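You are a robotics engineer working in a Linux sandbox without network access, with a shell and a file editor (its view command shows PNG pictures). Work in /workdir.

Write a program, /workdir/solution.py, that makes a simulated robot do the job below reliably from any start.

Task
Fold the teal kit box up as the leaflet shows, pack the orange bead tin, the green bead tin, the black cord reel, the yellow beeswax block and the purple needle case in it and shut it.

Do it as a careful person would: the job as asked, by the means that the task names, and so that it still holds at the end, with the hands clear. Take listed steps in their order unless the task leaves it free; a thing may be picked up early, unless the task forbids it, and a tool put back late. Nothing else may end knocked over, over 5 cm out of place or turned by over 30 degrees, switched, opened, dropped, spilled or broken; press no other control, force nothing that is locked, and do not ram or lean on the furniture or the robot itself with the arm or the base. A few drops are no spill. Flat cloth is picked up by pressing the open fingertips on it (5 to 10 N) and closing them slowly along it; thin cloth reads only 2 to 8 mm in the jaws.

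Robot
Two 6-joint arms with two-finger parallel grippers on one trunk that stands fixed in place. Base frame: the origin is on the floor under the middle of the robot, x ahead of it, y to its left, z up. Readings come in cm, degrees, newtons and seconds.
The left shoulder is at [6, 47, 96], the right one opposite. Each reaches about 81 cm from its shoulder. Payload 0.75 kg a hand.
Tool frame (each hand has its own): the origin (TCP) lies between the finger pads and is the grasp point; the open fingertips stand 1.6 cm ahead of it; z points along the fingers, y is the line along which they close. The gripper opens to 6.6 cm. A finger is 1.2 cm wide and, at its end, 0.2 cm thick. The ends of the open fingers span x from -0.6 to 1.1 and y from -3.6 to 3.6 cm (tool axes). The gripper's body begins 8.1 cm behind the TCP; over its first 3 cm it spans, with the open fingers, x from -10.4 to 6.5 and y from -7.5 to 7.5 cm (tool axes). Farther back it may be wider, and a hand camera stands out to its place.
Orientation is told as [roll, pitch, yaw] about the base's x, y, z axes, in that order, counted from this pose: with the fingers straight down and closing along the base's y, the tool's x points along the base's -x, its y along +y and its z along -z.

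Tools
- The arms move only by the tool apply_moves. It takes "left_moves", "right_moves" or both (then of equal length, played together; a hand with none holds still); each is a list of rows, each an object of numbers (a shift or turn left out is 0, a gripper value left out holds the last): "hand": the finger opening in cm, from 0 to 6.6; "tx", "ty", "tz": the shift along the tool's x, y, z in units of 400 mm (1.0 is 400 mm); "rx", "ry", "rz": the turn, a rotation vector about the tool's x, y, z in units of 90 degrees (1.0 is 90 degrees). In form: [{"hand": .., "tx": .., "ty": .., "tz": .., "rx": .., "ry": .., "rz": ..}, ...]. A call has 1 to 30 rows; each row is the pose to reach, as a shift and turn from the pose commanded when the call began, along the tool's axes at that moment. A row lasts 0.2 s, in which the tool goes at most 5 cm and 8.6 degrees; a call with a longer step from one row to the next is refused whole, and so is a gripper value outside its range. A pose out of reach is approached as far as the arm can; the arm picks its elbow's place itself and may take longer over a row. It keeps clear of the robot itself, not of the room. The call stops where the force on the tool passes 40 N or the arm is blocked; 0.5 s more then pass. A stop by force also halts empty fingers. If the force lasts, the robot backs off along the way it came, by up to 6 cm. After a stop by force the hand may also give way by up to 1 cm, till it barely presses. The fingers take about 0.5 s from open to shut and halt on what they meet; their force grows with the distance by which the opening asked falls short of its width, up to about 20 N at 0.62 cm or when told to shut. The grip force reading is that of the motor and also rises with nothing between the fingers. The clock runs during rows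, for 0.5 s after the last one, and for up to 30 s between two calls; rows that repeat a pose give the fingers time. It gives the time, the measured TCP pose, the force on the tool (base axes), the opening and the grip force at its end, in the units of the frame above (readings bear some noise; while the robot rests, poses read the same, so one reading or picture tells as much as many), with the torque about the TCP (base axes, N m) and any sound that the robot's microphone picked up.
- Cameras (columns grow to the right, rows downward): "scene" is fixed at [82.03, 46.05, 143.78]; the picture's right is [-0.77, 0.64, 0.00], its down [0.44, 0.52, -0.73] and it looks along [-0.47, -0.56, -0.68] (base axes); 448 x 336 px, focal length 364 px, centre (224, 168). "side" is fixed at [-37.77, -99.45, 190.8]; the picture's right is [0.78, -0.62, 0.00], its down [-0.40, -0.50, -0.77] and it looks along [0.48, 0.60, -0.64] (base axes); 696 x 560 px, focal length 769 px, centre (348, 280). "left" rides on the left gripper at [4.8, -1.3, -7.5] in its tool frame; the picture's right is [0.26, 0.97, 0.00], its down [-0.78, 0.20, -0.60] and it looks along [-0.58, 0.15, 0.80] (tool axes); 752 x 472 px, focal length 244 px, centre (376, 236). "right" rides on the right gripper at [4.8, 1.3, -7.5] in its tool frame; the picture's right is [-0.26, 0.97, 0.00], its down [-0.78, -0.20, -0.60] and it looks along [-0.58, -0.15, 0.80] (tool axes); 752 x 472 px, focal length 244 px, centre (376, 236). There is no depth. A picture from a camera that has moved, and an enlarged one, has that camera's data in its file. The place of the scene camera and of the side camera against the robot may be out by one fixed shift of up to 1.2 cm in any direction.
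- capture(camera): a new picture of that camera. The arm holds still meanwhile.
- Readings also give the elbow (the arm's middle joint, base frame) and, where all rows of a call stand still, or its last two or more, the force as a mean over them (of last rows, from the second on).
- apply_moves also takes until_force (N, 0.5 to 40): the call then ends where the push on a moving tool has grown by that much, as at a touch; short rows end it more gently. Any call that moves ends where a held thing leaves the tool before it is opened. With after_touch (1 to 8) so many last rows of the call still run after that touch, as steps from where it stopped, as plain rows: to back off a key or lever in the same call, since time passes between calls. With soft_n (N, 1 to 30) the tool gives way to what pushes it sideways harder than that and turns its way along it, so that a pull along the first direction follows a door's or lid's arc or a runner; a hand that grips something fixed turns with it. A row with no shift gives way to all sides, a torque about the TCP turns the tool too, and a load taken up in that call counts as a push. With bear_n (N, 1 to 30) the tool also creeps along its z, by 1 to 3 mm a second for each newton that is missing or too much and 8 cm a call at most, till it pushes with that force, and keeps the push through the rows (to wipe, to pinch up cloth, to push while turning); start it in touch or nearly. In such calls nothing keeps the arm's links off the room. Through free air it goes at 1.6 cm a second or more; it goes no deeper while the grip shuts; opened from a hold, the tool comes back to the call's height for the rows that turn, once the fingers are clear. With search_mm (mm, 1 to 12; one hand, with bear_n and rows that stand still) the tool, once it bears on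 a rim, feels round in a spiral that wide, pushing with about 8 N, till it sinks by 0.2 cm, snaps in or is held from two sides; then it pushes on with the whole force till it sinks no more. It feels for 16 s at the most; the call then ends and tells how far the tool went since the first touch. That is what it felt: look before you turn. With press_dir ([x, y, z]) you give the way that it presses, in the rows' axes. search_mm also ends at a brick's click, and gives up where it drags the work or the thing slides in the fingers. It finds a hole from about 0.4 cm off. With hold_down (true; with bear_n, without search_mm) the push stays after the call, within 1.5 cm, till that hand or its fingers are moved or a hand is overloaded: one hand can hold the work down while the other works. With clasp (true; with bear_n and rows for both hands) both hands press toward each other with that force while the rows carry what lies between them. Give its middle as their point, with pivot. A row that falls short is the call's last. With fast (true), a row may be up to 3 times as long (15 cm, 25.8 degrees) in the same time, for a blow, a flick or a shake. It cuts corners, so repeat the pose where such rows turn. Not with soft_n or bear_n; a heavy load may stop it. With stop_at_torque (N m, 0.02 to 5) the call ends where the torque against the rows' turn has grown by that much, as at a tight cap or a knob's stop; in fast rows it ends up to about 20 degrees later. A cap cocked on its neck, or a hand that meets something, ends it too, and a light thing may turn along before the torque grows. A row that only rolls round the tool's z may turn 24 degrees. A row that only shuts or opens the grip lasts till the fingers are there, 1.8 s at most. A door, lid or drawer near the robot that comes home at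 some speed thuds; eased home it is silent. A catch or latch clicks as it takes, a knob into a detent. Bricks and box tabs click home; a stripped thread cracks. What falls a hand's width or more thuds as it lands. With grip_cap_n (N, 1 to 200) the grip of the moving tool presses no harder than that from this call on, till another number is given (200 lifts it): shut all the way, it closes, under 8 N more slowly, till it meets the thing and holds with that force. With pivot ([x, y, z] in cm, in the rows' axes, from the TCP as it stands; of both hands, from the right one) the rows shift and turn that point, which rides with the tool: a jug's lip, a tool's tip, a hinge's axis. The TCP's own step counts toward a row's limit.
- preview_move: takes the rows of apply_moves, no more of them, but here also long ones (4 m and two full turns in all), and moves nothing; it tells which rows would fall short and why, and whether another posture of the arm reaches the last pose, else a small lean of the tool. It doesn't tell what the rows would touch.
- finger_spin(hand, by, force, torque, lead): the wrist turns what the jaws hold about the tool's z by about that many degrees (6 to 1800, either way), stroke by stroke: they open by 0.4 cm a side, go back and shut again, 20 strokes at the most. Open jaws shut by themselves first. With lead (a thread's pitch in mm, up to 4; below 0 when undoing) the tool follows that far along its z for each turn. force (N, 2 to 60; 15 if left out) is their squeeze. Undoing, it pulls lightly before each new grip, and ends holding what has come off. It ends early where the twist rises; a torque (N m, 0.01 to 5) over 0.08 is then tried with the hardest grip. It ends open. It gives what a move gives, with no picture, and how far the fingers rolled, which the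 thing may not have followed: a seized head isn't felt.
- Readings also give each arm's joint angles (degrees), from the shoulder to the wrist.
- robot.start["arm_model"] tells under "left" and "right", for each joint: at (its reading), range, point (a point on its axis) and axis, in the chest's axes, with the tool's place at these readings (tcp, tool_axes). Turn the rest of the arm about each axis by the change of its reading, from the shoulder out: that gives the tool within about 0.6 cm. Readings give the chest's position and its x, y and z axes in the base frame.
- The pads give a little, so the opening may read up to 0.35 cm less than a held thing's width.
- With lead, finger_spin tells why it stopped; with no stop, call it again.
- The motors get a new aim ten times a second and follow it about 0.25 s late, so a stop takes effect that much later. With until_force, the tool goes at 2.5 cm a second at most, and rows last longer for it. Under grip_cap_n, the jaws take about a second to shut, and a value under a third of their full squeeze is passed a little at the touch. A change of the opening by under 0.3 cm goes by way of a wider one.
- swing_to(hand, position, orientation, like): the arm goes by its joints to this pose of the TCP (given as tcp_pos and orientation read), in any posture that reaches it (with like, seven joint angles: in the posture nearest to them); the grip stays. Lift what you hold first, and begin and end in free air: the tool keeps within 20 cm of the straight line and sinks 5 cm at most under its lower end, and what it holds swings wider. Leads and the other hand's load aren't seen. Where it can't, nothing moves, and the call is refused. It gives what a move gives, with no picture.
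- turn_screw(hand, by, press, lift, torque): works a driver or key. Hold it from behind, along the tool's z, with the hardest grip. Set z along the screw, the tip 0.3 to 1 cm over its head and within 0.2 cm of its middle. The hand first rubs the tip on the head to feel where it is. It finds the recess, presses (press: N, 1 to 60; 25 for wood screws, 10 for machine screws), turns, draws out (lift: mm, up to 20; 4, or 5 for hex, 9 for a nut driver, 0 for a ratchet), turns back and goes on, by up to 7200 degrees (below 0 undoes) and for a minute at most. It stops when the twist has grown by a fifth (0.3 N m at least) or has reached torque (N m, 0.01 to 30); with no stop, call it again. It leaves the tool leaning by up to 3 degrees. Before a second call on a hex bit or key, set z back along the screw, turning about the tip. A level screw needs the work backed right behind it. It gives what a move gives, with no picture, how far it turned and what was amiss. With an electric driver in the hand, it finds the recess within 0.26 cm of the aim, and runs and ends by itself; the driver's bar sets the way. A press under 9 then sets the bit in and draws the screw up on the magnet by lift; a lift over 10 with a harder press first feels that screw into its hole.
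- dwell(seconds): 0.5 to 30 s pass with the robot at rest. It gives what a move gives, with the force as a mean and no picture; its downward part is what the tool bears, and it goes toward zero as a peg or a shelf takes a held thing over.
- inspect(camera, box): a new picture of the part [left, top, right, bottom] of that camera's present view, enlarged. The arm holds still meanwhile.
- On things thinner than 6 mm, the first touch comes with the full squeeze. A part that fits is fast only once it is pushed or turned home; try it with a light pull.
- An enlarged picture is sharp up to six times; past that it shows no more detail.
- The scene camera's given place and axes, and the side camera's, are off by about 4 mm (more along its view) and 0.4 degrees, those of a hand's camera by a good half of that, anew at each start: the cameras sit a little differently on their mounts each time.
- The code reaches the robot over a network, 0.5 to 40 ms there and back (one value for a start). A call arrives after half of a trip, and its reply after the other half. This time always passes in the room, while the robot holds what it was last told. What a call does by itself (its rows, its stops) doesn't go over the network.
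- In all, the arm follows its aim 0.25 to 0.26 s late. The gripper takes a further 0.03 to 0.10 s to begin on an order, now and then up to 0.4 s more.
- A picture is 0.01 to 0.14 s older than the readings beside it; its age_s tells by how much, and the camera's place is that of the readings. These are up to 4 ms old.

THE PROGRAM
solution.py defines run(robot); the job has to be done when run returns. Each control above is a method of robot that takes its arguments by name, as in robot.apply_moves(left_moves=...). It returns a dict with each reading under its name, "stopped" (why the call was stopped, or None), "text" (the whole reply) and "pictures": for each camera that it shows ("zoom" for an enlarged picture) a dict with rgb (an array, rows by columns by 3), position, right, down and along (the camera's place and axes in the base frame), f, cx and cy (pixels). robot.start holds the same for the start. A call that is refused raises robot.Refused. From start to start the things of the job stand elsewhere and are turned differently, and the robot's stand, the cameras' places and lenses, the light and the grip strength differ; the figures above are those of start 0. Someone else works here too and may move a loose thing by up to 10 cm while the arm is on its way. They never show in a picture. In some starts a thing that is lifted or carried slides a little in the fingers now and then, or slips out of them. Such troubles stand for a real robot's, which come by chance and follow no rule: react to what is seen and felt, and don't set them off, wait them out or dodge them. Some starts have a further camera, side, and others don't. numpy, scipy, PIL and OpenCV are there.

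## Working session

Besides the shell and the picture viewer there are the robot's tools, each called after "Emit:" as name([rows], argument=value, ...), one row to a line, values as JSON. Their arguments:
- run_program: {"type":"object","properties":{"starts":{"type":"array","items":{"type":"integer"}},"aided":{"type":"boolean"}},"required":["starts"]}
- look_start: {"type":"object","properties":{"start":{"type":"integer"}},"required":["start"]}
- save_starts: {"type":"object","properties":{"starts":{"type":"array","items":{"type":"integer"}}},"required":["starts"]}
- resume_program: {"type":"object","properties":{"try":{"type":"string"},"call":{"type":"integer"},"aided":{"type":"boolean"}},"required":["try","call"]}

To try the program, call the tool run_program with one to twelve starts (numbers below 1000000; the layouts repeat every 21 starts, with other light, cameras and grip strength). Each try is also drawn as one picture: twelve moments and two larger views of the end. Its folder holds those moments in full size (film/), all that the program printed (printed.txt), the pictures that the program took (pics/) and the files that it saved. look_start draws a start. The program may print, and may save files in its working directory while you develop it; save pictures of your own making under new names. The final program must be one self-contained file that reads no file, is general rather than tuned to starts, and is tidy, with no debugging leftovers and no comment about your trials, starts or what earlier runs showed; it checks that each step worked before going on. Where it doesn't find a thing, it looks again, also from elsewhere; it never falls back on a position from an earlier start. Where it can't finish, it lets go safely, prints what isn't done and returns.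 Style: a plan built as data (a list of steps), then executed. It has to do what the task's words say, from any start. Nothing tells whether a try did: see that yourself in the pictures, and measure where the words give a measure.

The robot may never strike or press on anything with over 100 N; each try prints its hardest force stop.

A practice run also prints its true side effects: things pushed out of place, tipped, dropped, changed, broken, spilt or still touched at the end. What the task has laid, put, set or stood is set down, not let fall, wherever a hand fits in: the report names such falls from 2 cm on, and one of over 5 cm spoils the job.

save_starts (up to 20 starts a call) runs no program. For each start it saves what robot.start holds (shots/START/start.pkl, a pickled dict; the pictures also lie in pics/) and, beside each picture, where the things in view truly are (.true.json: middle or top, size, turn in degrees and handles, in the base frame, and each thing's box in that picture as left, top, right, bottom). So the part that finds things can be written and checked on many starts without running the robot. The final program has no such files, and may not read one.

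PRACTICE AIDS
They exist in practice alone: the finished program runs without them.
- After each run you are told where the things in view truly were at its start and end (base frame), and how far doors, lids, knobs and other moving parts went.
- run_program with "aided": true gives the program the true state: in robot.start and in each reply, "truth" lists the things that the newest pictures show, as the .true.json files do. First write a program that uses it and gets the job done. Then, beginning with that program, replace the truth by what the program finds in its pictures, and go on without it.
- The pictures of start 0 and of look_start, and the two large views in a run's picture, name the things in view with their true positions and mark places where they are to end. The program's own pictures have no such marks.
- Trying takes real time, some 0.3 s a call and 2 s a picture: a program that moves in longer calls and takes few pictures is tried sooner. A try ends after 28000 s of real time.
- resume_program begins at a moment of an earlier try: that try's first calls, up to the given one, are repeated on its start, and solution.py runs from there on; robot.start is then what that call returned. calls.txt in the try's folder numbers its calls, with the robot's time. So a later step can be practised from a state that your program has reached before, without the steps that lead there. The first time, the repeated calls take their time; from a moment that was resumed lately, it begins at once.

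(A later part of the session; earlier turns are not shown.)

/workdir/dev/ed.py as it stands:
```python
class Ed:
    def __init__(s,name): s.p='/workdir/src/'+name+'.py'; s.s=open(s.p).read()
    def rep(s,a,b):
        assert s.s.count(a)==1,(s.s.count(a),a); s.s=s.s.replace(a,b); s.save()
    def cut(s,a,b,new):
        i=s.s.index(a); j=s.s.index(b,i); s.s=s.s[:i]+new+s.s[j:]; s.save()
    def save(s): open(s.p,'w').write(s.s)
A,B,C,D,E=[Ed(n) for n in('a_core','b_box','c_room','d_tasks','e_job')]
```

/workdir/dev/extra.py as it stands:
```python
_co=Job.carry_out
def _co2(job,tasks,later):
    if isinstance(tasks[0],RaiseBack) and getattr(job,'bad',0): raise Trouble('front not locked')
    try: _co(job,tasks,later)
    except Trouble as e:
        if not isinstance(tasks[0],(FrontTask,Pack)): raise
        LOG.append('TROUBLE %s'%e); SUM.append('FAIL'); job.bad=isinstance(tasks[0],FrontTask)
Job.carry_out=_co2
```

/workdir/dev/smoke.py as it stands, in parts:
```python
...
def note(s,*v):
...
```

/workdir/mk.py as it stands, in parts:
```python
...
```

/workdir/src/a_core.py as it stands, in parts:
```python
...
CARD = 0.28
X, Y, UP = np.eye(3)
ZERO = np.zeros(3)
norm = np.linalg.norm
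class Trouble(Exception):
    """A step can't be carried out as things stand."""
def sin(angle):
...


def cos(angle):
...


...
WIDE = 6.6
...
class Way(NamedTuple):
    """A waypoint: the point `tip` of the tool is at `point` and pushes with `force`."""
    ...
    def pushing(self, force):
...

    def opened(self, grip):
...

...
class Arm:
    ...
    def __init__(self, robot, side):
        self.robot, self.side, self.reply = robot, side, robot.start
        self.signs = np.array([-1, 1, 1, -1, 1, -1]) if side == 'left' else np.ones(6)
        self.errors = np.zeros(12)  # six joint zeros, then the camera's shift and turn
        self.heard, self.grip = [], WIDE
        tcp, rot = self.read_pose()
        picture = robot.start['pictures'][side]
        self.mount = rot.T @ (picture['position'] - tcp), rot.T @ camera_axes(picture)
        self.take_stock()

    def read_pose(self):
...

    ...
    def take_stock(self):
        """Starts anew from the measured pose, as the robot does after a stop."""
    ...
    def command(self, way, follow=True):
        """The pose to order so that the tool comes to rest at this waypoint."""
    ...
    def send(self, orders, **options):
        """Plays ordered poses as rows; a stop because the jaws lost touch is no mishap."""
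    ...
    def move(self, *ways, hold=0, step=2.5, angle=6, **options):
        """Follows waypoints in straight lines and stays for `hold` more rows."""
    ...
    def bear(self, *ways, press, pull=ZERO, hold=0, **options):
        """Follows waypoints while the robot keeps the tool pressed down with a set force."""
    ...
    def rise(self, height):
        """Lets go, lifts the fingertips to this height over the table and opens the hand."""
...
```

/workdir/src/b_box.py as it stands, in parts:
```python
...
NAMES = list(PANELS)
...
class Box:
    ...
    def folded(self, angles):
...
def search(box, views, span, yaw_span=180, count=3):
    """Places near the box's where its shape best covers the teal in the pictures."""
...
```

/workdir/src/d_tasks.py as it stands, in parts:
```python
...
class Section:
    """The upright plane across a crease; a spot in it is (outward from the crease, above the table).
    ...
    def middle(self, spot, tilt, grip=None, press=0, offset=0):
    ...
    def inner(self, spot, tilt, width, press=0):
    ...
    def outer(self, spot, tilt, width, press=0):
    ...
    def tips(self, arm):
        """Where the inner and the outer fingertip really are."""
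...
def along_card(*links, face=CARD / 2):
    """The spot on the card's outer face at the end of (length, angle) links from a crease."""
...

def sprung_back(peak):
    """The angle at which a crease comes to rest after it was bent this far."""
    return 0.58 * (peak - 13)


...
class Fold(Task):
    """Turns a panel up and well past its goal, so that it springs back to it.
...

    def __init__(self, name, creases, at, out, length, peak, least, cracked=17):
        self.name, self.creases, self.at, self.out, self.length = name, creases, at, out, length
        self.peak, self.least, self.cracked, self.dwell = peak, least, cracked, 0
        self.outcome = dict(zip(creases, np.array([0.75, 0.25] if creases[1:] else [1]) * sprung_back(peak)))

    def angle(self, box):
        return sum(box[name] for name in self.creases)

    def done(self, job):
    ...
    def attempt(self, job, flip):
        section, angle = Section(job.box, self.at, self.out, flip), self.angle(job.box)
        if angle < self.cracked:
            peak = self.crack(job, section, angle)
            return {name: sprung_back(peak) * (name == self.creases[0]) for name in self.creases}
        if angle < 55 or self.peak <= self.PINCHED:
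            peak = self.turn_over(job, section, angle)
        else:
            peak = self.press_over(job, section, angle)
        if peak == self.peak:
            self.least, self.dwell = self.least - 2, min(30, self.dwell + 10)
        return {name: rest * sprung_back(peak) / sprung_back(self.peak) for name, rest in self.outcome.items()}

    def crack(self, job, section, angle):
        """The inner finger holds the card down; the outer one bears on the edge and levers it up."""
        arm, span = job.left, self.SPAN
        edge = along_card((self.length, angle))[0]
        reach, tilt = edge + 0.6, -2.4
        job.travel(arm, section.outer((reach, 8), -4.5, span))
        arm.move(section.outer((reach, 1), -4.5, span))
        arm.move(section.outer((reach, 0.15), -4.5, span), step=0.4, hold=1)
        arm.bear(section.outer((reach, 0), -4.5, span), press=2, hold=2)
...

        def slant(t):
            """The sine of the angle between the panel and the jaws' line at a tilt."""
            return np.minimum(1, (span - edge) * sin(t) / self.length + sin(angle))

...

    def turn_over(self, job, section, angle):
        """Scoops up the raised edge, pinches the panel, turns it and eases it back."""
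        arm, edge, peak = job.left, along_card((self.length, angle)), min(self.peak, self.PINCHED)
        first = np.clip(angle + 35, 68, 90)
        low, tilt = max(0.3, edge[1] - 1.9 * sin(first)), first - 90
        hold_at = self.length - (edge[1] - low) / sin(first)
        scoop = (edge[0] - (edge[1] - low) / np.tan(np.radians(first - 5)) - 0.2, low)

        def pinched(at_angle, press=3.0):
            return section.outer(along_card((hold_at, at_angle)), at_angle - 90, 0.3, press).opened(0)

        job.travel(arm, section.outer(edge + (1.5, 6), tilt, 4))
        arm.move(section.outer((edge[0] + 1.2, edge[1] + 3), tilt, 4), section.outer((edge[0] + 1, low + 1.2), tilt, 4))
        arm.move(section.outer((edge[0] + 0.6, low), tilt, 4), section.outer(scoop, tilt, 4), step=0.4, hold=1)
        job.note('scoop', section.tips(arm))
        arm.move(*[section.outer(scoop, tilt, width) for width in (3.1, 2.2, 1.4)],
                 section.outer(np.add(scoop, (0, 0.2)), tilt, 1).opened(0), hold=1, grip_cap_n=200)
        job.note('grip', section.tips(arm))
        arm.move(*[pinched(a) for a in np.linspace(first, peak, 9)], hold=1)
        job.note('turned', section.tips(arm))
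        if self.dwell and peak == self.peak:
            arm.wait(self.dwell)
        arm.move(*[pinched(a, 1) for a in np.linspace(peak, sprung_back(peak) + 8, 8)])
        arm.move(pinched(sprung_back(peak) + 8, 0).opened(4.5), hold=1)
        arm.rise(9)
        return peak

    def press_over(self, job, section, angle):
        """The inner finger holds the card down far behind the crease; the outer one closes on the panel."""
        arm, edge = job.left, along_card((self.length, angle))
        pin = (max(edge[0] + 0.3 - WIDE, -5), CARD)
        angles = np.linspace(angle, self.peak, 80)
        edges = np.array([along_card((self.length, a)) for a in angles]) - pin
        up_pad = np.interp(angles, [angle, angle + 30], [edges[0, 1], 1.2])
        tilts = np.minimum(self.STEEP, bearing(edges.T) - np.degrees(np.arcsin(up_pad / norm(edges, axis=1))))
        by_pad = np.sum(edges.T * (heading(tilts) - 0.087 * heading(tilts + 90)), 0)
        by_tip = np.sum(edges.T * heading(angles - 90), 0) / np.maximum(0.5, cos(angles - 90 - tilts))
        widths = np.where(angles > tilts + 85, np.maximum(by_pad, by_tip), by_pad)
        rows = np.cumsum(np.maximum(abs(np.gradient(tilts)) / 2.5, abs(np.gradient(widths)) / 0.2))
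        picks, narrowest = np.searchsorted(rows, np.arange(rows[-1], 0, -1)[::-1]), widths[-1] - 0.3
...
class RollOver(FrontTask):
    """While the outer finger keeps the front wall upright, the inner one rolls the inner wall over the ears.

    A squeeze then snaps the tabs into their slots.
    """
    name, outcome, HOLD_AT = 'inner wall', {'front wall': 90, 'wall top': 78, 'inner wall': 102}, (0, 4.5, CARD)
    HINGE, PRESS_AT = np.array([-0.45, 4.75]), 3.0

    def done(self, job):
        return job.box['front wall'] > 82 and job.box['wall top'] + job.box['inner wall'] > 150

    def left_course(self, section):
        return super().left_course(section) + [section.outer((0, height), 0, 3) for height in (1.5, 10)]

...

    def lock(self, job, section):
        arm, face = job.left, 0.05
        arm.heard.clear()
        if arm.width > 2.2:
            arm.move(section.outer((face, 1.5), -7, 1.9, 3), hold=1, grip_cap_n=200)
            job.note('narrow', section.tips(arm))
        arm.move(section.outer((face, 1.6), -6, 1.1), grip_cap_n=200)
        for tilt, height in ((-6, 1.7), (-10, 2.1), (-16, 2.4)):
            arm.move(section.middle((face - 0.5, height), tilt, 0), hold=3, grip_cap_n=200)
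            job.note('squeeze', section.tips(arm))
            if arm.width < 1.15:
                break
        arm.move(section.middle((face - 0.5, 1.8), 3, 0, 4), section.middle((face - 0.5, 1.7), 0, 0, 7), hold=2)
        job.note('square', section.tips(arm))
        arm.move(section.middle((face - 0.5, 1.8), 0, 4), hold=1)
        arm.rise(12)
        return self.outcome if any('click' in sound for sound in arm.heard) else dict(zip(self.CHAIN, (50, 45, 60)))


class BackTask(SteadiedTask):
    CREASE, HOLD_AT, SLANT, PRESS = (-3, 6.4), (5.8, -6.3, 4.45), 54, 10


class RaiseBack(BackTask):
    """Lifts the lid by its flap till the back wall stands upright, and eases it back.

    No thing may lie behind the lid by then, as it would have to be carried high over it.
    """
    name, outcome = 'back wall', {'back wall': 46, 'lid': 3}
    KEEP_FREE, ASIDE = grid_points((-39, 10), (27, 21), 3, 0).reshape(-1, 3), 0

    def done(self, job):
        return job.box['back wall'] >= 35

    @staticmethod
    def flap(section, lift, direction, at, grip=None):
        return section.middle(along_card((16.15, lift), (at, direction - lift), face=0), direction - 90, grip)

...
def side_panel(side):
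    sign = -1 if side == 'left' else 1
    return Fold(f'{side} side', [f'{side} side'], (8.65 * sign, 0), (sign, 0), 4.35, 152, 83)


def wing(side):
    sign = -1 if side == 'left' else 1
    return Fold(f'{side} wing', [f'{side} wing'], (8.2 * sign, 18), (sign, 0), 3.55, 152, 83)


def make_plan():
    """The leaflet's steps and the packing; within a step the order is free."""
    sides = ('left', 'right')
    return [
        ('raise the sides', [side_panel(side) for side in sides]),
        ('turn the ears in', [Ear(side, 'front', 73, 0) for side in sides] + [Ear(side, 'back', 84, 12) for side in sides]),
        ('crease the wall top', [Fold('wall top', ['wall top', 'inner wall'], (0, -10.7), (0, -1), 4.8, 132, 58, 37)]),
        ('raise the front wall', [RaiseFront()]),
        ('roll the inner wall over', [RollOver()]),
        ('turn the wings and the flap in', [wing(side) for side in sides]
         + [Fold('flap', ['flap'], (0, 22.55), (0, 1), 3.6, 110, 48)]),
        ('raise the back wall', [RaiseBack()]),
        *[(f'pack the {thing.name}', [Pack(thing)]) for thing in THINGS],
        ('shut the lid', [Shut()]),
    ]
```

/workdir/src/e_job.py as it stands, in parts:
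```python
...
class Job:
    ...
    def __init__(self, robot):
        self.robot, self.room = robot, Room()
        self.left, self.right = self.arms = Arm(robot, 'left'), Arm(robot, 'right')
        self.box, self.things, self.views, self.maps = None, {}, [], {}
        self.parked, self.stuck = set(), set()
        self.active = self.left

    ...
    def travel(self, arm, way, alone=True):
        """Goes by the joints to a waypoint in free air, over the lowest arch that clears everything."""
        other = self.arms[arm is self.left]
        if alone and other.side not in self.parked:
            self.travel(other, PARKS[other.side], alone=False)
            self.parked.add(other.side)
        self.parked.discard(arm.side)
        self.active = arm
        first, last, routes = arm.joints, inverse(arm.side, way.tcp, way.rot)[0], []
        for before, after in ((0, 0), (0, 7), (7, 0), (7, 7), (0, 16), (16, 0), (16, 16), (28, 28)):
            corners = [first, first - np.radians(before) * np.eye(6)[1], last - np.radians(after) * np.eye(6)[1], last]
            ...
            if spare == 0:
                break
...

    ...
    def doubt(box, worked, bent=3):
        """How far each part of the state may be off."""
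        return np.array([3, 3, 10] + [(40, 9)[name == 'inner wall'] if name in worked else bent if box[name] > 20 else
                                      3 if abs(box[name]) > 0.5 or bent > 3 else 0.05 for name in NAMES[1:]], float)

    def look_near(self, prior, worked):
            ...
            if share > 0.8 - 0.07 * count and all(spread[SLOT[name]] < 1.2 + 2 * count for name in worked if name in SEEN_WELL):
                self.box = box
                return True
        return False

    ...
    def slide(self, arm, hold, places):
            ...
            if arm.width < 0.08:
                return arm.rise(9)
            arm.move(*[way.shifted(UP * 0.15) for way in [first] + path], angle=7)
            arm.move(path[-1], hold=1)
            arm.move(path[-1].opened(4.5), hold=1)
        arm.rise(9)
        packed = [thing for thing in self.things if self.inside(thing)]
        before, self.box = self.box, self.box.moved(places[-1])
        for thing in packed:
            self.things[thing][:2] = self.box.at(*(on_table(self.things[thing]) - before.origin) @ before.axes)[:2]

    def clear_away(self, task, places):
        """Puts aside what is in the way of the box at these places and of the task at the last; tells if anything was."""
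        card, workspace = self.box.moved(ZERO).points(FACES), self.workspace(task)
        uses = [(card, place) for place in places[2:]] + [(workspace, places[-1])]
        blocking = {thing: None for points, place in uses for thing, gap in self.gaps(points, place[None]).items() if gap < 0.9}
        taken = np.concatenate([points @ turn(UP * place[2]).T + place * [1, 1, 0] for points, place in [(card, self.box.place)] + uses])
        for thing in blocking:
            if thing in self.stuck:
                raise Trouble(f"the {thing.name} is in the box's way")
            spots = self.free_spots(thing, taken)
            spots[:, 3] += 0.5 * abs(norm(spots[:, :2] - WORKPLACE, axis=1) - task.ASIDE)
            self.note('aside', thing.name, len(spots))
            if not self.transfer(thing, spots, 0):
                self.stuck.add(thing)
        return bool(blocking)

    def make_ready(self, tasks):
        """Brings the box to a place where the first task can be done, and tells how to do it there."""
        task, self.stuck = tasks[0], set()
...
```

```bash
cd /workdir && PYTHONPATH=dev python3 - <<'E'
from ed import *
D.rep("""    def __init__(self, name, creases, at, out, length, peak, least, cracked=17):
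        self.name, self.creases, self.at, self.out, self.length = name, creases, at, out, length
        self.peak, self.least, self.cracked, self.dwell = peak, least, cracked, 0
        self.outcome = dict(zip(creases, np.array([0.75, 0.25] if creases[1:] else [1]) * sprung_back(peak)))

    def angle(self, box):
        return sum(box[name] for name in self.creases)
""","""    def __init__(self, name, at, out, length, peak, least):
        self.name, self.at, self.out, self.length = name, at, out, length
        self.peak, self.least, self.dwell = peak, least, 0
        self.outcome = {name: sprung_back(peak)}

    def angle(self, box):
        return sum(box[name] for name in self.outcome)
""")
D.cut("        if angle < self.cracked:","    def crack(",'''        if angle < 17:
            self.crack(job, section, angle)
            return {self.name: 27}
        if angle < 55 or self.peak <= self.PINCHED:
            peak = self.turn_over(job, section, angle)
        else:
            peak = self.press_over(job, section, angle, self.peak)
        if peak == self.peak:
            self.least, self.dwell = self.least - 2, min(30, self.dwell + 10)
        return {self.name: sprung_back(peak)}

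''')
D.cut("\n        def slant(t):","    def turn_over",'''        for steepest in (14, self.STEEP) if angle < 6 else (self.STEEP,):
            for _ in range(3):
                arm.bear(section.inner(pin, tilt, span), press=20, hold=3)
                step = np.diff(section.tips(arm)[:, 1])[0] + CARD - 0.02
                if abs(step) < 0.05:
                    break
                tilt -= np.clip(np.degrees(step / span), -1, 1)
            arm.bear(section.inner(pin, tilt, span).opened(edge - 0.45), press=20, hold=5, grip_cap_n=12)
            job.note('shut', section.tips(arm))
            behind = span - self.length
            arm.bear(*[section.inner((pin[0], CARD + 0.2 * sin(max(t, 0))), t,
                                     behind * cos(t) + np.sqrt(self.length ** 2 - (behind * sin(t)) ** 2)).opened(None)
                       for t in (*(tilt + np.arange(0.7, 3, 0.7)), *np.arange(2, steepest + 2.5, 2.5))], press=20, hold=4)
            job.note('tilt', section.tips(arm))
            pin = (section.tips(arm)[0, 0], CARD)
            if steepest < self.STEEP:
                arm.bear(section.inner(pin, steepest, WIDE), section.inner(pin, tilt + 1, WIDE), press=20, hold=1)
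                span = WIDE
        arm.bear(*[section.inner(pin, self.STEEP, width) for width in np.linspace(arm.width, WIDE, 4)], press=8, hold=1)
        arm.rise(9)

''')
D.rep("    def turn_over(self, job, section, angle):","    def turn_over(self, job, section, angle, press=3, drag=0):")
D.rep("""        def pinched(at_angle, press=3.0):
            return section.outer(along_card((hold_at, at_angle)), at_angle - 90, 0.3, press).opened(0)
""","""        def pinched(at_angle, force, outward=drag):
            return section.outer(along_card((hold_at, at_angle)) + (outward, 0), at_angle - 90, 0.3, force).opened(0)
""")
D.rep("""        arm.move(*[pinched(a) for a in np.linspace(first, peak, 9)], hold=1)
""","""        arm.move(pinched(first - 12 * bool(drag), press, 0),
                 *[pinched(a, press, drag * t ** 0.5) for a, t in np.linspace((first, 0.3), (peak, 1), 9)], hold=1)
""")
D.rep("    def press_over(self, job, section, angle):","    def press_over(self, job, section, angle, peak):")
D.rep("angles = np.linspace(angle, self.peak, 80)","angles = np.linspace(angle, peak, 80)")
D.rep("""        arm.rise(9)
        return self.peak

""","""        arm.rise(9)
        return peak


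class WallTop(Fold):
    \"\"\"Works both creases of the narrow strip between the front wall and the inner wall.

    The tabs only find their slots if the two give about equally. Pressing on the edge bends
    the nearer crease; a pinch that bears down and drags outward bends the farther one.
    \"\"\"
    tries = 12

    def __init__(self):
        super().__init__('wall top', (0, -10.7), (0, -1), 4.8, 136, 57)
        self.outcome, self.PINCHED = {'wall top': 38, 'inner wall': 32}, self.peak

    def attempt(self, job, flip):
        section, angle = Section(job.box, self.at, self.out, flip), self.angle(job.box)
        if angle < 19:
            self.crack(job, section, angle)
            return {'wall top': 10 + angle, 'inner wall': 0}
        if angle < 32:
            return {'wall top': sprung_back(self.press_over(job, section, angle, 96) - 18), 'inner wall': 0}
        self.turn_over(job, section, angle, press=15, drag=2.5)
        self.least, self.dwell = self.least - 2, 15
        return self.outcome

""")
D.rep("Fold(f'{side} side', [f'{side} side'], (","Fold(f'{side} side', (")
D.rep("Fold(f'{side} wing', [f'{side} wing'], (","Fold(f'{side} wing', (")
D.rep("Fold('flap', ['flap'], (","Fold('flap', (")
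D.rep("Fold('wall top', ['wall top', 'inner wall'], (0, -10.7), (0, -1), 4.8, 132, 58, 37)","WallTop()")
D.rep("name, outcome, HOLD_AT = 'inner wall', {'front wall': 90, 'wall top': 78, 'inner wall': 102}, (0, 4.5, CARD)","name, outcome, tries, HOLD_AT = 'inner wall', LOCKED, 5, (0, 4.5, CARD)")
D.rep("return job.box['front wall'] > 82 and job.box['wall top'] + job.box['inner wall'] > 150","return job.box['front wall'] > UPRIGHT")
D.cut("    def lock(self, job, section):","class BackTask",'''    def lock(self, job, section):
        """Rocks the squeezing hand: that lifts tabs that jam on the base, and presses down those that stand too high."""
        arm = job.left
        arm.heard.clear()

        def clicks():
            return ' '.join(arm.heard).count('click')

        def squeezing(height, tilt, press, pull=0):
            way = section.outer((0.05, height), tilt, max(0.8, arm.width - 0.4)).opened(0)
            return way.pushing(section.out * pull - UP * press)

        if arm.width > 2.2:
            arm.move(section.outer((0.05, 1.3), -7, 1.9, 2), hold=1, grip_cap_n=200)
            job.note('narrow', section.tips(arm))
        arm.move(squeezing(1.3, -4, 2), hold=3, grip_cap_n=200)
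        job.note('squeeze', section.tips(arm))
        for count in range(6):
            if clicks() > 1:
                break
            height = section.tips(arm)[1, 1]
            if arm.width > 1.15:
                arm.move(squeezing(height, -19, 5, 4 + 2 * count), angle=4, hold=3)
                job.note('lift', section.tips(arm))
                arm.move(squeezing(height, 0, 2, 4 + 2 * count), angle=4, hold=2)
            else:
                height = np.interp(count, [0, 3], [2.2, 3.4])
                arm.move(section.outer((0.05, height), -4, 1.5), hold=1)
                arm.move(squeezing(height, -12, 4), hold=2)
                arm.move(squeezing(height, 10, 12 + 2 * count), angle=4, hold=2)
            job.note('rock', section.tips(arm))
        arm.move(section.middle((-0.45, section.tips(arm)[1, 1] + 0.3), 0, 4), hold=1)
        arm.rise(12)
        return self.outcome if clicks() else dict(zip(self.CHAIN, (52, 50, 50)))


''')
D.rep("def sprung_back(peak):","""UPRIGHT, LOCKED = 80, {'front wall': 89.5, 'wall top': 83, 'inner wall': 96}  # only the tabs keep the wall upright


def sprung_back(peak):""")
E.rep("""                self.box = box
                return True""","""                self.box = box.folded(LOCKED) if box['front wall'] > UPRIGHT else box
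                return True""")
E.rep("""        return np.array([3, 3, 10] + [(40, 9)[name == 'inner wall'] if name in worked else bent if box[name] > 20 else
                                      3 if abs(box[name]) > 0.5 or bent > 3 else 0.05 for name in NAMES[1:]], float)
""","""        doubt = {name: bent if box[name] > 20 else 3 if abs(box[name]) > 0.5 or bent > 3 else 0.05 for name in NAMES[1:]}
        doubt.update({name: (40, 9)[name == 'inner wall'] for name in worked})
        if box['front wall'] > UPRIGHT:
            doubt.update({'wall top': 1, 'inner wall': 1})
        return np.array([3, 3, 10, *doubt.values()], float)
""")
E.rep("""        self.box, self.things, self.views, self.maps""","""        self.left.other, self.right.other = self.right, self.left
        self.box, self.things, self.views, self.maps""")
E.rep("        other = self.arms[arm is self.left]\n","        other = arm.other\n")
A.rep("self.heard, self.grip = [], WIDE","self.heard, self.grip, self.other = [], WIDE, None")
A.rep("""                row, self.grip = re.search(r'row (\\d+)', stopped), np.inf
                if not (row and 'held thing' in stopped):
                    self.take_stock()
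                    raise Trouble(stopped)
""","""                row, self.grip, self.other.reply = re.search(r'row (\\d+)', stopped), np.inf, self.reply
                if not (row and 'held thing' in stopped):
                    self.take_stock()
                    self.other.take_stock()
                    raise Trouble(stopped)
                self.other.sent = Way(*self.other.read_pose(), ZERO)
                if norm(self.other.way.force) > 1:
                    self.other.send([self.other.command(self.other.way, False)])
""")
E
python3 dev/smoke.py runs/083_start0/ck_42.pkl 2>&1 | grep -v '^$' | cut -c1-700; grep -n "'bear_n'\|hold_down" src/a_core.py
```

```text
runs/083_start0/ck_42.pkl [39.  0. 15.] route [42. 14. 50.] 3.1 18.0 1|left side|left side|left side|left side|right side|right side|right side|right side|left front ear|right front ear|left back ear|right back ear|route [ 40.  12. 140.] 3.5 12.6 1|wall top|wall top|wall top|wall top|front wall|front wall|inner wall|route [52. 16. 80.] 3.4 10.2 1|left wing|left wing|left wing|left wing|right wing|right wing|right wing|right wing|route [ 56.  22. 120.] 3.0 6.6 1|flap|flap|route [ 34.   8. -10.] 1.4 22.1 1|back wall|yellow beeswax block|purple needle case|orange bead tin|green bead tin|black cord reel|black cord reel|lid {} {'front wall': 4.7, 'inner wall': 4.5, 'back wall': 6.1, 'lid': 0.2} c
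266:            if 'bear_n' in options:
267:                options.update(press_dir=(self.sent.rot.T @ -UP).tolist(), hold_down=True)
280:                if 'bear_n' in options:
```

```bash
cd /workdir && PYTHONPATH=dev python3 - <<'E'
from ed import *
D.rep("def pinched(at_angle, force, outward=drag):","def pinched(at_angle, force, outward=0):")
D.rep("pinched(first - 12 * bool(drag), press, 0),","pinched(first - 12 * bool(drag), press),")
E
./mk.py 13 3000
```

```text
03:54 2098
```

Emit:
run_program(starts=[9,0,4,2,1,3], aided=true)

```text
start 9: the program ran to its end; ended at 1260 s after 672 calls; force stops 1, the hardest at 45 N; side effects: none; picture: runs/087_start9/film.png
truly, at the start (base frame, cm): teal kit box middle [37.9, 7.4, 74.1], turned -82.0 degrees; orange bead tin middle [39.0, -19.6, 75.0], turned 92.0 degrees; teal kit box inside top [38.1, 7.4, 74.3], turned -82.0 degrees; green bead tin middle [28.4, -14.0, 75.0], turned 93.0 degrees; black cord reel middle [47.0, -20.6, 75.1], turned -157.0 degrees; yellow beeswax block middle [52.5, -11.2, 74.9], turned -32.0 degrees; purple needle case middle [38.1, -11.8, 74.8], turned -72.0 degrees; teal kit box front wall middle [29.4, 6.2, 74.1], turned to -0.0 degrees (shut 90.0, open 0.0); teal kit box wall top middle [27.0, 5.8, 74.1], turned to -0.0 degrees (shut 90.0, open 0.0); teal kit box right side middle [39.4, -3.4, 74.1], turned to 0.0 degrees (shut 90.0, open 0.0); teal kit box inner wall middle [24.5, 5.5, 74.1], turned to 0.0 degrees (shut 90.0, open 0.0); teal kit box right front ear middle [30.7, -4.5, 74.1], turned to -0.0 degrees (shut 90.0, open 0.0); teal kit box back wall middle [46.4, 8.5, 74.1], turned to -0.0 degrees (shut 90.0, open 0.0); teal kit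 box left side middle [36.4, 18.1, 74.1], turned to 0.0 degrees (shut 90.0, open 0.0); teal kit box left front ear middle [27.7, 16.8, 74.1], turned to -0.0 degrees (shut 90.0, open 0.0); teal kit box right back ear middle [47.8, -2.2, 74.1], turned to 0.0 degrees (shut 90.0, open 0.0)
truly, at the end (base frame, cm): teal kit box middle [53.7, 22.9, 74.1], turned 130.0 degrees; orange bead tin middle [39.0, -19.6, 75.0], turned 92.0 degrees; teal kit box inside top [53.6, 22.7, 74.3], turned 130.0 degrees; green bead tin middle [28.4, -14.0, 75.0], turned 93.0 degrees; black cord reel middle [47.0, -20.6, 75.1], turned -157.0 degrees; yellow beeswax block middle [52.5, -11.2, 74.9], turned -32.0 degrees; purple needle case middle [38.1, -11.8, 74.8], turned -72.0 degrees; teal kit box right back ear middle [44.6, 23.9, 76.7], turned to 84.8 degrees (shut 90.0, open 0.0); teal kit box right lid wing middle [35.4, 18.4, 75.7], turned to 82.4 degrees (shut 90.0, open 0.0); teal kit box right side middle [47.9, 29.8, 76.3], turned to 80.1 degrees (shut 90.0, open 0.0); teal kit box back wall middle [47.1, 17.3, 74.1], turned to 0.0 degrees (shut 90.0, open 0.0); teal kit box lid middle [41.0, 12.2, 74.2], turned to 0.1 degrees (shut 90.0, open 0.0); teal kit box left back ear middle [53.1, 13.8, 76.6], turned to 84.6 degrees (shut 90.0, open 0.0); teal kit box inner wall middle [59.3, 27.5, 79.0], turned to 71.5 degrees (shut 90.0, open 0.0); teal kit box lid flap middle [35.7, 7.8, 75.6], turned to 55.7 degrees (shut 90.0, open 0.0); teal kit box right front ear middle [54.7, 32.0, 76.7], turned to 79.0 degrees (shut 90.0, open 0.0)
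truly, parts that move: teal kit box front wall turns from 90 (shut) to 0 (open) degrees: -0 at the start, -0.5 to 92.6 on the way, 50.4 at the end; teal kit box wall top turns from 90 (shut) to 0 (open) degrees: -0 at the start, -0.1 to 80.4 on the way, 33.4 at the end; teal kit box right side turns from 90 (shut) to 0 (open) degrees: 0 at the start, 0 to 138.4 on the way, 80.1 at the end; teal kit box inner wall turns from 90 (shut) to 0 (open) degrees: 0 at the start, -0.9 to 121.8 on the way, 71.5 at the end; teal kit box right front ear turns from 90 (shut) to 0 (open) degrees: -0 at the start, -9.3 to 141.5 on the way, 79 at the end; teal kit box back wall turns from 90 (shut) to 0 (open) degrees: -0 at the start, -0.4 to 1 on the way, 0 at the end; teal kit box left side turns from 90 (shut) to 0 (open) degrees: 0 at the start, 0 to 145.4 on the way, 81.6 at the end; teal kit box left front ear turns from 90 (shut) to 0 (open) degrees: -0 at the start, -25.4 to 142.9 on the way, 80.2 at the end
LS27 LS68 LS82 RS28 RS68 RS77 RS80 LF79 RF78 LB86 RB86 WT7 WT22 WT24 WT22 WT42 WT32 FW30 FW51 IW63 IW74 IW68 IW66 IW63 FAIL ! LW11 LW63 LW86 RW39 RW69 RW82 FL28 FL56 TROUBLE front not locked | calls 672 t 1260 real 1465 cpu 27

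start 0: the program ran to its end; ended at 1609 s after 920 calls; force stops 3, the hardest at 47 N; side effects: none; picture: runs/087_start0/film.png
truly, at the start (base frame, cm): teal kit box middle [37.9, 0.2, 74.1], turned 14.0 degrees; orange bead tin middle [43.3, -22.2, 75.0], turned -88.0 degrees; teal kit box inside top [37.8, 0.3, 74.3], turned 14.0 degrees; green bead tin middle [33.0, -22.5, 75.0], turned 96.0 degrees; black cord reel middle [53.1, -14.1, 75.1], turned 121.0 degrees; yellow beeswax block middle [50.8, -20.9, 74.9], turned -136.0 degrees; purple needle case middle [59.8, -14.3, 74.8], turned 33.0 degrees; teal kit box back wall middle [35.8, 8.5, 74.1], turned to -0.0 degrees (shut 90.0, open 0.0); teal kit box lid middle [33.8, 16.3, 74.1], turned to -0.0 degrees (shut 90.0, open 0.0); teal kit box left back ear middle [25.3, 5.7, 74.1], turned to 0.0 degrees (shut 90.0, open 0.0); teal kit box left lid wing middle [24.2, 14.1, 74.1], turned to 0.0 degrees (shut 90.0, open 0.0); teal kit box right back ear middle [46.2, 11.1, 74.1], turned to 0.0 degrees (shut 90.0, open 0.0); teal kit box left side middle [27.4, -2.5, 74.1], turned to 0.0 degrees (shut 90.0, open 0.0); teal kit box right lid wing middle [43.2, 19.0, 74.1], turned to 0.0 degrees (shut 90.0, open 0.0); teal kit box right side middle [48.4, 2.8, 74.1], turned to 0.0 degrees (shut 90.0, open 0.0); teal kit box lid flap middle [31.9, 23.6, 74.1], turned to 0.0 degrees (shut 90.0, open 0.0)
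truly, at the end (base frame, cm): teal kit box middle [38.3, 10.2, 74.1], turned -26.0 degrees; orange bead tin middle [34.8, 12.4, 75.3], turned -76.0 degrees; teal kit box inside top [38.4, 10.3, 74.3], turned -26.0 degrees; green bead tin middle [42.2, 9.0, 75.3], turned 108.0 degrees; black cord reel middle [38.9, 11.4, 75.4], turned 162.0 degrees; yellow beeswax block middle [33.8, 9.1, 75.2], turned 156.0 degrees; purple needle case middle [39.5, 5.7, 75.1], turned -23.0 degrees; teal kit box left lid wing middle [31.0, 14.0, 77.2], turned to 88.2 degrees (shut 90.0, open 0.0); teal kit box left back ear middle [35.4, 18.3, 76.2], turned to 89.5 degrees (shut 90.0, open 0.0); teal kit box left side middle [30.6, 13.9, 76.3], turned to 91.8 degrees (shut 90.0, open 0.0); teal kit box lid middle [38.6, 10.8, 78.8], turned to 88.9 degrees (shut 90.0, open 0.0); teal kit box back wall middle [41.1, 16.0, 76.3], turned to 87.8 degrees (shut 90.0, open 0.0); teal kit box left front ear middle [30.3, 7.2, 76.2], turned to 89.6 degrees (shut 90.0, open 0.0); teal kit box wall top middle [35.6, 4.7, 78.4], turned to 91.2 degrees (shut 90.0, open 0.0); teal kit box lid flap middle [35.3, 4.0, 78.6], turned to 20.9 degrees (shut 90.0, open 0.0); teal kit box right back ear middle [46.5, 13.0, 76.2], turned to 89.5 degrees (shut 90.0, open 0.0)
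truly, parts that move: teal kit box back wall turns from 90 (shut) to 0 (open) degrees: -0 at the start, -0.4 to 87.8 on the way, 87.8 at the end; teal kit box lid turns from 90 (shut) to 0 (open) degrees: -0 at the start, -0.5 to 90 on the way, 88.9 at the end; teal kit box left back ear turns from 90 (shut) to 0 (open) degrees: 0 at the start, -46.5 to 144.5 on the way, 89.5 at the end; teal kit box left lid wing turns from 90 (shut) to 0 (open) degrees: 0 at the start, 0 to 159.4 on the way, 88.2 at the end; teal kit box right back ear turns from 90 (shut) to 0 (open) degrees: 0 at the start, -29.2 to 147.3 on the way, 89.5 at the end; teal kit box left side turns from 90 (shut) to 0 (open) degrees: 0 at the start, 0 to 151 on the way, 91.8 at the end; teal kit box right lid wing turns from 90 (shut) to 0 (open) degrees: 0 at the start, -0.1 to 155.9 on the way, 88.2 at the end; teal kit box right side turns from 90 (shut) to 0 (open) degrees: 0 at the start, 0 to 146.9 on the way, 91.7 at the end
LS16 LS34 LS69 LS83 ! RS10 RS30 LS82 RS67 RS82 LF79 ! RF78 LB86 RB87 WT4 WT12 WT22 WT43 WT51 FW33 FW56 IW87 IW97 IW96 ! LW31 LW68 LW85 RW36 RW68 RW83 FL36 FL55 BW34 BW38 yellow+ purple+ orange+ green+ black- black+ LID44 LID44 TROUBLE the box can't be made out | calls 920 t 1609 real 1793 cpu 129

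start 4: the program ran to its end; ended at 1164 s after 660 calls; force stops 3, the hardest at 54 N; side effects: none; picture: runs/087_start4/film.png
truly, at the start (base frame, cm): teal kit box middle [38.5, 36.5, 74.1], turned -134.0 degrees; orange bead tin middle [29.8, 1.4, 75.0], turned 157.0 degrees; teal kit box inside top [38.7, 36.4, 74.3], turned -134.0 degrees; green bead tin middle [28.3, 9.5, 75.0], turned -92.0 degrees; black cord reel middle [48.3, -4.1, 75.1], turned -46.0 degrees; yellow beeswax block middle [39.0, 2.6, 74.9], turned 6.0 degrees; purple needle case middle [55.3, -0.4, 74.8], turned -23.0 degrees; teal kit box right side middle [31.0, 28.8, 74.1], turned to 0.0 degrees (shut 90.0, open 0.0); teal kit box right back ear middle [37.1, 22.9, 74.1], turned to 0.0 degrees (shut 90.0, open 0.0); teal kit box back wall middle [44.7, 30.6, 74.1], turned to -0.0 degrees (shut 90.0, open 0.0); teal kit box right front ear middle [24.7, 34.9, 74.1], turned to -0.0 degrees (shut 90.0, open 0.0); teal kit box front wall middle [32.4, 42.5, 74.1], turned to -0.0 degrees (shut 90.0, open 0.0); teal kit box wall top middle [30.6, 44.2, 74.1], turned to -0.0 degrees (shut 90.0, open 0.0); teal kit box inner wall middle [28.8, 45.9, 74.1], turned to -0.0 degrees (shut 90.0, open 0.0); teal kit box right lid wing middle [43.8, 17.7, 74.1], turned to 0.0 degrees (shut 90.0, open 0.0); teal kit box lid middle [50.5, 24.9, 74.1], turned to -0.0 degrees (shut 90.0, open 0.0)
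truly, at the end (base frame, cm): teal kit box middle [56.8, 31.6, 74.2], turned 96.0 degrees; orange bead tin middle [31.3, 63.4, 75.0], turned 160.0 degrees; teal kit box inside top [56.6, 31.6, 74.3], turned 96.0 degrees; green bead tin middle [30.9, 55.6, 75.0], turned -89.0 degrees; black cord reel middle [48.3, -4.1, 75.1], turned -46.0 degrees; yellow beeswax block middle [58.4, 8.0, 74.9], turned -45.0 degrees; purple needle case middle [55.3, -0.4, 74.8], turned -23.0 degrees; teal kit box left back ear middle [51.2, 24.4, 76.6], turned to 83.4 degrees (shut 90.0, open 0.0); teal kit box left lid wing middle [40.9, 21.6, 75.7], turned to 86.2 degrees (shut 90.0, open 0.0); teal kit box right back ear middle [50.0, 37.2, 76.3], turned to 87.3 degrees (shut 90.0, open 0.0); teal kit box lid middle [40.2, 29.9, 74.2], turned to 0.0 degrees (shut 90.0, open 0.0); teal kit box back wall middle [48.3, 30.7, 74.2], turned to -0.0 degrees (shut 90.0, open 0.0); teal kit box lid flap middle [33.3, 29.1, 75.5], turned to 52.0 degrees (shut 90.0, open 0.0); teal kit box right lid wing middle [39.1, 38.1, 75.7], turned to 84.0 degrees (shut 90.0, open 0.0); teal kit box left side middle [57.7, 22.7, 76.3], turned to 81.3 degrees (shut 90.0, open 0.0); teal kit box inner wall middle [64.2, 32.4, 79.3], turned to 70.8 degrees (shut 90.0, open 0.0)
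truly, parts that move: teal kit box right side turns from 90 (shut) to 0 (open) degrees: 0 at the start, 0 to 150.1 on the way, 88.8 at the end; teal kit box right back ear turns from 90 (shut) to 0 (open) degrees: 0 at the start, -43.2 to 147.6 on the way, 87.3 at the end; teal kit box back wall turns from 90 (shut) to 0 (open) degrees: -0 at the start, -0.3 to 2.7 on the way, -0 at the end; teal kit box right front ear turns from 90 (shut) to 0 (open) degrees: -0 at the start, -43.3 to 140.1 on the way, 86.2 at the end; teal kit box front wall turns from 90 (shut) to 0 (open) degrees: -0 at the start, -4.9 to 91.1 on the way, 51.3 at the end; teal kit box wall top turns from 90 (shut) to 0 (open) degrees: -0 at the start, -0 to 64 on the way, 26.4 at the end; teal kit box inner wall turns from 90 (shut) to 0 (open) degrees: -0 at the start, -1 to 127.5 on the way, 70.8 at the end; teal kit box right lid wing turns from 90 (shut) to 0 (open) degrees: 0 at the start, 0 to 152.9 on the way, 84 at the end
RS30 RS68 RS80 RS89 LS33 LS68 LS81 LF80 RF77 LB85 RB89 WT5 WT19 ! WT17 WT45 FW31 FW51 IW57 IW57 IW64 IW64 IW58 FAIL ! LW7 LW66 ! LW88 RW58 RW84 FL52 TROUBLE front not locked | calls 660 t 1164 real 1385 cpu 29

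start 2: the program ran to its end; ended at 1835 s after 1056 calls; force stops 11, the hardest at 54 N; side effects: none; picture: runs/087_start2/film.png
truly, at the start (base frame, cm): teal kit box middle [54.6, 20.0, 74.1], turned -4.0 degrees; orange bead tin middle [29.2, 11.8, 75.0], turned -96.0 degrees; teal kit box inside top [54.6, 20.1, 74.3], turned -4.0 degrees; green bead tin middle [53.6, -4.0, 75.0], turned -1.0 degrees; black cord reel middle [39.8, 2.6, 75.1], turned -77.0 degrees; yellow beeswax block middle [33.5, -2.6, 74.9], turned 101.0 degrees; purple needle case middle [43.0, -4.3, 74.8], turned 33.0 degrees; teal kit box left front ear middle [43.2, 11.9, 74.1], turned to -0.0 degrees (shut 90.0, open 0.0); teal kit box inner wall middle [53.6, 6.5, 74.1], turned to 0.0 degrees (shut 90.0, open 0.0); teal kit box left side middle [43.8, 20.7, 74.1], turned to 0.0 degrees (shut 90.0, open 0.0); teal kit box wall top middle [53.8, 8.9, 74.1], turned to 0.0 degrees (shut 90.0, open 0.0); teal kit box left back ear middle [44.4, 29.2, 74.1], turned to 0.0 degrees (shut 90.0, open 0.0); teal kit box front wall middle [54.0, 11.4, 74.1], turned to -0.0 degrees (shut 90.0, open 0.0); teal kit box left lid wing middle [46.0, 37.5, 74.1], turned to 0.0 degrees (shut 90.0, open 0.0); teal kit box back wall middle [55.1, 28.5, 74.1], turned to -0.0 degrees (shut 90.0, open 0.0); teal kit box right front ear middle [64.7, 10.4, 74.1], turned to -0.0 degrees (shut 90.0, open 0.0)
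truly, at the end (base frame, cm): teal kit box middle [35.9, 16.2, 74.1], turned 6.0 degrees; orange bead tin middle [31.4, 17.8, 75.3], turned -87.0 degrees; teal kit box inside top [35.9, 16.4, 74.3], turned 6.0 degrees; green bead tin middle [39.8, 18.9, 75.3], turned 2.0 degrees; black cord reel middle [35.6, 18.7, 75.4], turned -24.0 degrees; yellow beeswax block middle [32.5, 13.7, 75.2], turned -175.0 degrees; purple needle case middle [39.5, 14.1, 75.1], turned 5.0 degrees; teal kit box lid flap middle [34.7, 28.2, 89.6], turned to 64.9 degrees (shut 90.0, open 0.0); teal kit box wall top middle [36.6, 10.2, 78.4], turned to 91.4 degrees (shut 90.0, open 0.0); teal kit box left lid wing middle [26.6, 25.2, 83.7], turned to 85.6 degrees (shut 90.0, open 0.0); teal kit box inner wall middle [36.5, 10.5, 76.3], turned to 87.6 degrees (shut 90.0, open 0.0); teal kit box lid middle [34.8, 27.5, 82.9], turned to 22.7 degrees (shut 90.0, open 0.0); teal kit box left front ear middle [30.6, 9.5, 76.3], turned to 89.5 degrees (shut 90.0, open 0.0); teal kit box front wall middle [36.6, 9.8, 76.3], turned to 89.3 degrees (shut 90.0, open 0.0); teal kit box left side middle [27.3, 15.3, 76.3], turned to 89.3 degrees (shut 90.0, open 0.0); teal kit box right front ear middle [42.5, 10.8, 76.3], turned to 89.5 degrees (shut 90.0, open 0.0)
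truly, parts that move: teal kit box left front ear turns from 90 (shut) to 0 (open) degrees: -0 at the start, -26.8 to 136.8 on the way, 89.5 at the end; teal kit box inner wall turns from 90 (shut) to 0 (open) degrees: 0 at the start, -4.6 to 108.4 on the way, 87.6 at the end; teal kit box left side turns from 90 (shut) to 0 (open) degrees: 0 at the start, -0.2 to 145.6 on the way, 89.3 at the end; teal kit box wall top turns from 90 (shut) to 0 (open) degrees: 0 at the start, 0 to 130 on the way, 91.4 at the end; teal kit box left back ear turns from 90 (shut) to 0 (open) degrees: 0 at the start, -26.8 to 140.1 on the way, 84 at the end; teal kit box front wall turns from 90 (shut) to 0 (open) degrees: -0 at the start, -0.3 to 92.9 on the way, 89.3 at the end; teal kit box left lid wing turns from 90 (shut) to 0 (open) degrees: 0 at the start, 0 to 159.4 on the way, 85.6 at the end; teal kit box back wall turns from 90 (shut) to 0 (open) degrees: -0 at the start, -0.7 to 36.1 on the way, 35.5 at the end
! LS-2 ! LS-2 LS26 LS67 LS79 LS86 ! RS29 RS22 RS39 RS68 RS75 RS78 RS79 RF80 ! LF73 ! LB72 LB82 LF78 LB82 RB90 LB83 ! WT1 WT15 WT26 WT42 WT45 FW35 FW55 IW96 ! LW9 LW66 LW86 ! RW-2 RW54 RW68 RW82 ! FL3 ! FL7 FL53 BW37 ! yellow- yellow+ purple+ orange+ green- green+ black+ ! LID2 TROUBLE the left hand gets to no place to look from | calls 1056 t 1834 real 1860 cpu 108

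start 1: the program ran to its end; ended at 1581 s after 955 calls; force stops 2, the hardest at 46 N; side effects: none; picture: runs/087_start1/film.png
truly, at the start (base frame, cm): teal kit box middle [31.9, 10.4, 74.1], turned -104.0 degrees; orange bead tin middle [30.4, -9.5, 75.0], turned -111.0 degrees; teal kit box inside top [32.1, 10.3, 74.3], turned -104.0 degrees; green bead tin middle [55.3, -7.0, 75.0], turned -37.0 degrees; black cord reel middle [32.2, -19.2, 75.1], turned 147.0 degrees; yellow beeswax block middle [44.5, -14.8, 74.9], turned 66.0 degrees; purple needle case middle [53.3, -18.5, 74.8], turned -16.0 degrees; teal kit box left side middle [34.5, 20.9, 74.1], turned to 0.0 degrees (shut 90.0, open 0.0); teal kit box back wall middle [40.3, 8.4, 74.1], turned to -0.0 degrees (shut 90.0, open 0.0); teal kit box front wall middle [23.6, 12.4, 74.1], turned to -0.0 degrees (shut 90.0, open 0.0); teal kit box left back ear middle [42.7, 18.9, 74.1], turned to 0.0 degrees (shut 90.0, open 0.0); teal kit box wall top middle [21.2, 13.0, 74.1], turned to -0.0 degrees (shut 90.0, open 0.0); teal kit box left front ear middle [25.9, 22.9, 74.1], turned to -0.0 degrees (shut 90.0, open 0.0); teal kit box right side middle [29.4, -0.2, 74.1], turned to 0.0 degrees (shut 90.0, open 0.0); teal kit box inner wall middle [18.8, 13.5, 74.1], turned to -0.0 degrees (shut 90.0, open 0.0); teal kit box right back ear middle [37.7, -2.1, 74.1], turned to 0.0 degrees (shut 90.0, open 0.0)
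truly, at the end (base frame, cm): teal kit box middle [37.4, 5.6, 74.1], turned -26.0 degrees; orange bead tin middle [33.6, 7.4, 75.3], turned -148.0 degrees; teal kit box inside top [37.4, 5.7, 74.3], turned -26.0 degrees; green bead tin middle [41.6, 5.0, 75.3], turned -22.0 degrees; black cord reel middle [38.2, 7.8, 75.4], turned 170.0 degrees; yellow beeswax block middle [32.3, 4.2, 75.2], turned 151.0 degrees; purple needle case middle [38.8, 2.2, 75.1], turned -26.0 degrees; teal kit box lid flap middle [39.6, 10.2, 90.4], turned to 11.5 degrees (shut 90.0, open 0.0); teal kit box lid middle [40.7, 12.3, 83.2], turned to 53.4 degrees (shut 90.0, open 0.0); teal kit box left lid wing middle [32.5, 14.5, 83.1], turned to 85.7 degrees (shut 90.0, open 0.0); teal kit box right lid wing middle [47.7, 7.1, 83.1], turned to 76.7 degrees (shut 90.0, open 0.0); teal kit box back wall middle [40.8, 12.5, 75.9], turned to 51.9 degrees (shut 90.0, open 0.0); teal kit box left back ear middle [34.5, 13.9, 76.3], turned to 87.1 degrees (shut 90.0, open 0.0); teal kit box right back ear middle [45.7, 8.3, 76.3], turned to 87.8 degrees (shut 90.0, open 0.0); teal kit box wall top middle [34.7, 0.1, 78.5], turned to 88.4 degrees (shut 90.0, open 0.0); teal kit box left side middle [29.6, 9.4, 76.3], turned to 89.7 degrees (shut 90.0, open 0.0)
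truly, parts that move: teal kit box left side turns from 90 (shut) to 0 (open) degrees: 0 at the start, 0 to 146.6 on the way, 89.7 at the end; teal kit box back wall turns from 90 (shut) to 0 (open) degrees: -0 at the start, -0.6 to 51.9 on the way, 51.9 at the end; teal kit box front wall turns from 90 (shut) to 0 (open) degrees: -0 at the start, -0.4 to 92.7 on the way, 89.3 at the end; teal kit box left back ear turns from 90 (shut) to 0 (open) degrees: 0 at the start, -27.9 to 147.4 on the way, 87.1 at the end; teal kit box wall top turns from 90 (shut) to 0 (open) degrees: -0 at the start, -0.1 to 121 on the way, 88.4 at the end; teal kit box left front ear turns from 90 (shut) to 0 (open) degrees: -0 at the start, -27.9 to 141.2 on the way, 89.5 at the end; teal kit box right side turns from 90 (shut) to 0 (open) degrees: 0 at the start, 0 to 145 on the way, 89 at the end; teal kit box inner wall turns from 90 (shut) to 0 (open) degrees: -0 at the start, -1.1 to 108.9 on the way, 90.6 at the end
LS29 LS68 LS82 RS24 RS68 RS79 RS86 LF78 RF76 LB88 RB88 WT9 WT18 WT25 WT22 WT28 WT41 WT52 FW33 FW52 IW79 IW96 ! LW31 LW68 LW84 RW34 RW68 RW85 FL33 FL55 BW37 yellow+ purple+ orange+ green+ black+ LID44 ! LID57 ! LID55 ! LID55 TROUBLE the lid doesn't stay as it should | calls 955 t 1581 real 1689 cpu 104

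start 3: the program ran to its end; ended at 1371 s after 757 calls; force stops 7, the hardest at 47 N; side effects: none; picture: runs/087_start3/film.png
truly, at the start (base frame, cm): teal kit box middle [35.6, 11.0, 74.1], turned -89.0 degrees; orange bead tin middle [34.8, -16.9, 75.0], turned -18.0 degrees; teal kit box inside top [35.8, 11.0, 74.3], turned -89.0 degrees; green bead tin middle [42.7, -15.4, 75.0], turned -104.0 degrees; black cord reel middle [27.5, -23.8, 75.1], turned -6.0 degrees; yellow beeswax block middle [47.7, -5.3, 74.9], turned -157.0 degrees; purple needle case middle [58.3, -11.0, 74.8], turned -4.0 degrees; teal kit box right side middle [35.8, 0.2, 74.1], turned to 0.0 degrees (shut 90.0, open 0.0); teal kit box front wall middle [27.1, 10.8, 74.1], turned to -0.0 degrees (shut 90.0, open 0.0); teal kit box wall top middle [24.6, 10.8, 74.1], turned to -0.0 degrees (shut 90.0, open 0.0); teal kit box right front ear middle [27.1, 0.0, 74.1], turned to -0.0 degrees (shut 90.0, open 0.0); teal kit box back wall middle [44.2, 11.2, 74.1], turned to -0.0 degrees (shut 90.0, open 0.0); teal kit box inner wall middle [22.1, 10.7, 74.1], turned to 0.0 degrees (shut 90.0, open 0.0); teal kit box right back ear middle [44.3, 0.4, 74.1], turned to 0.0 degrees (shut 90.0, open 0.0); teal kit box left side middle [35.4, 21.8, 74.1], turned to 0.0 degrees (shut 90.0, open 0.0); teal kit box left front ear middle [26.7, 21.6, 74.1], turned to -0.0 degrees (shut 90.0, open 0.0)
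truly, at the end (base frame, cm): teal kit box middle [30.6, 4.7, 74.2], turned 0.0 degrees; orange bead tin middle [34.8, -16.9, 75.0], turned -18.0 degrees; teal kit box inside top [30.6, 4.8, 74.3], turned 0.0 degrees; green bead tin middle [42.7, -15.4, 75.0], turned -104.0 degrees; black cord reel middle [27.5, -23.8, 75.1], turned -6.0 degrees; yellow beeswax block middle [39.8, -8.2, 74.9], turned -155.0 degrees; purple needle case middle [58.3, -11.0, 74.8], turned -4.0 degrees; teal kit box lid flap middle [30.6, 28.1, 75.6], turned to 55.2 degrees (shut 90.0, open 0.0); teal kit box right lid wing middle [39.0, 21.5, 75.7], turned to 84.7 degrees (shut 90.0, open 0.0); red warp roller middle [47.6, 44.0, 77.0], turned -90.0 degrees; teal kit box lid middle [30.6, 21.3, 74.2], turned to -0.0 degrees (shut 90.0, open 0.0); teal kit box left lid wing middle [22.4, 21.6, 75.7], turned to 88.1 degrees (shut 90.0, open 0.0); green cloth roller middle [47.6, 51.2, 77.0], turned -90.0 degrees; teal kit box right back ear middle [37.3, 11.0, 76.7], turned to 83.2 degrees (shut 90.0, open 0.0); teal kit box back wall middle [30.6, 13.2, 74.2], turned to -0.0 degrees (shut 90.0, open 0.0); teal kit box left back ear middle [24.1, 11.0, 76.6], turned to 82.6 degrees (shut 90.0, open 0.0)
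truly, parts that move: teal kit box right side turns from 90 (shut) to 0 (open) degrees: 0 at the start, 0 to 144 on the way, 79.6 at the end; teal kit box front wall turns from 90 (shut) to 0 (open) degrees: -0 at the start, -3 to 91.9 on the way, 51.2 at the end; teal kit box wall top turns from 90 (shut) to 0 (open) degrees: -0 at the start, -0.1 to 66.4 on the way, 33.8 at the end; teal kit box right front ear turns from 90 (shut) to 0 (open) degrees: -0 at the start, -20.7 to 144 on the way, 78.9 at the end; teal kit box back wall turns from 90 (shut) to 0 (open) degrees: -0 at the start, -0.4 to 2.1 on the way, -0 at the end; teal kit box inner wall turns from 90 (shut) to 0 (open) degrees: 0 at the start, -1.4 to 121.9 on the way, 71.3 at the end; teal kit box right back ear turns from 90 (shut) to 0 (open) degrees: 0 at the start, -20.7 to 142 on the way, 83.2 at the end; teal kit box left side turns from 90 (shut) to 0 (open) degrees: 0 at the start, 0 to 142.2 on the way, 82.9 at the end
LS25 LS67 ! LS80 ! LS80 LS82 ! RS20 RS67 RS77 RS80 LS83 LF80 RF79 LB82 LB85 RB84 WT5 WT10 WT22 WT29 WT35 FW27 FW52 IW61 IW61 IW62 IW61 IW62 FAIL ! LW5 ! LW7 ! LW-18 LW71 LW89 ! RW6 ! RW41 RW68 RW85 FL29 FL53 TROUBLE front not locked | calls 757 t 1371 real 1546 cpu 29
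```

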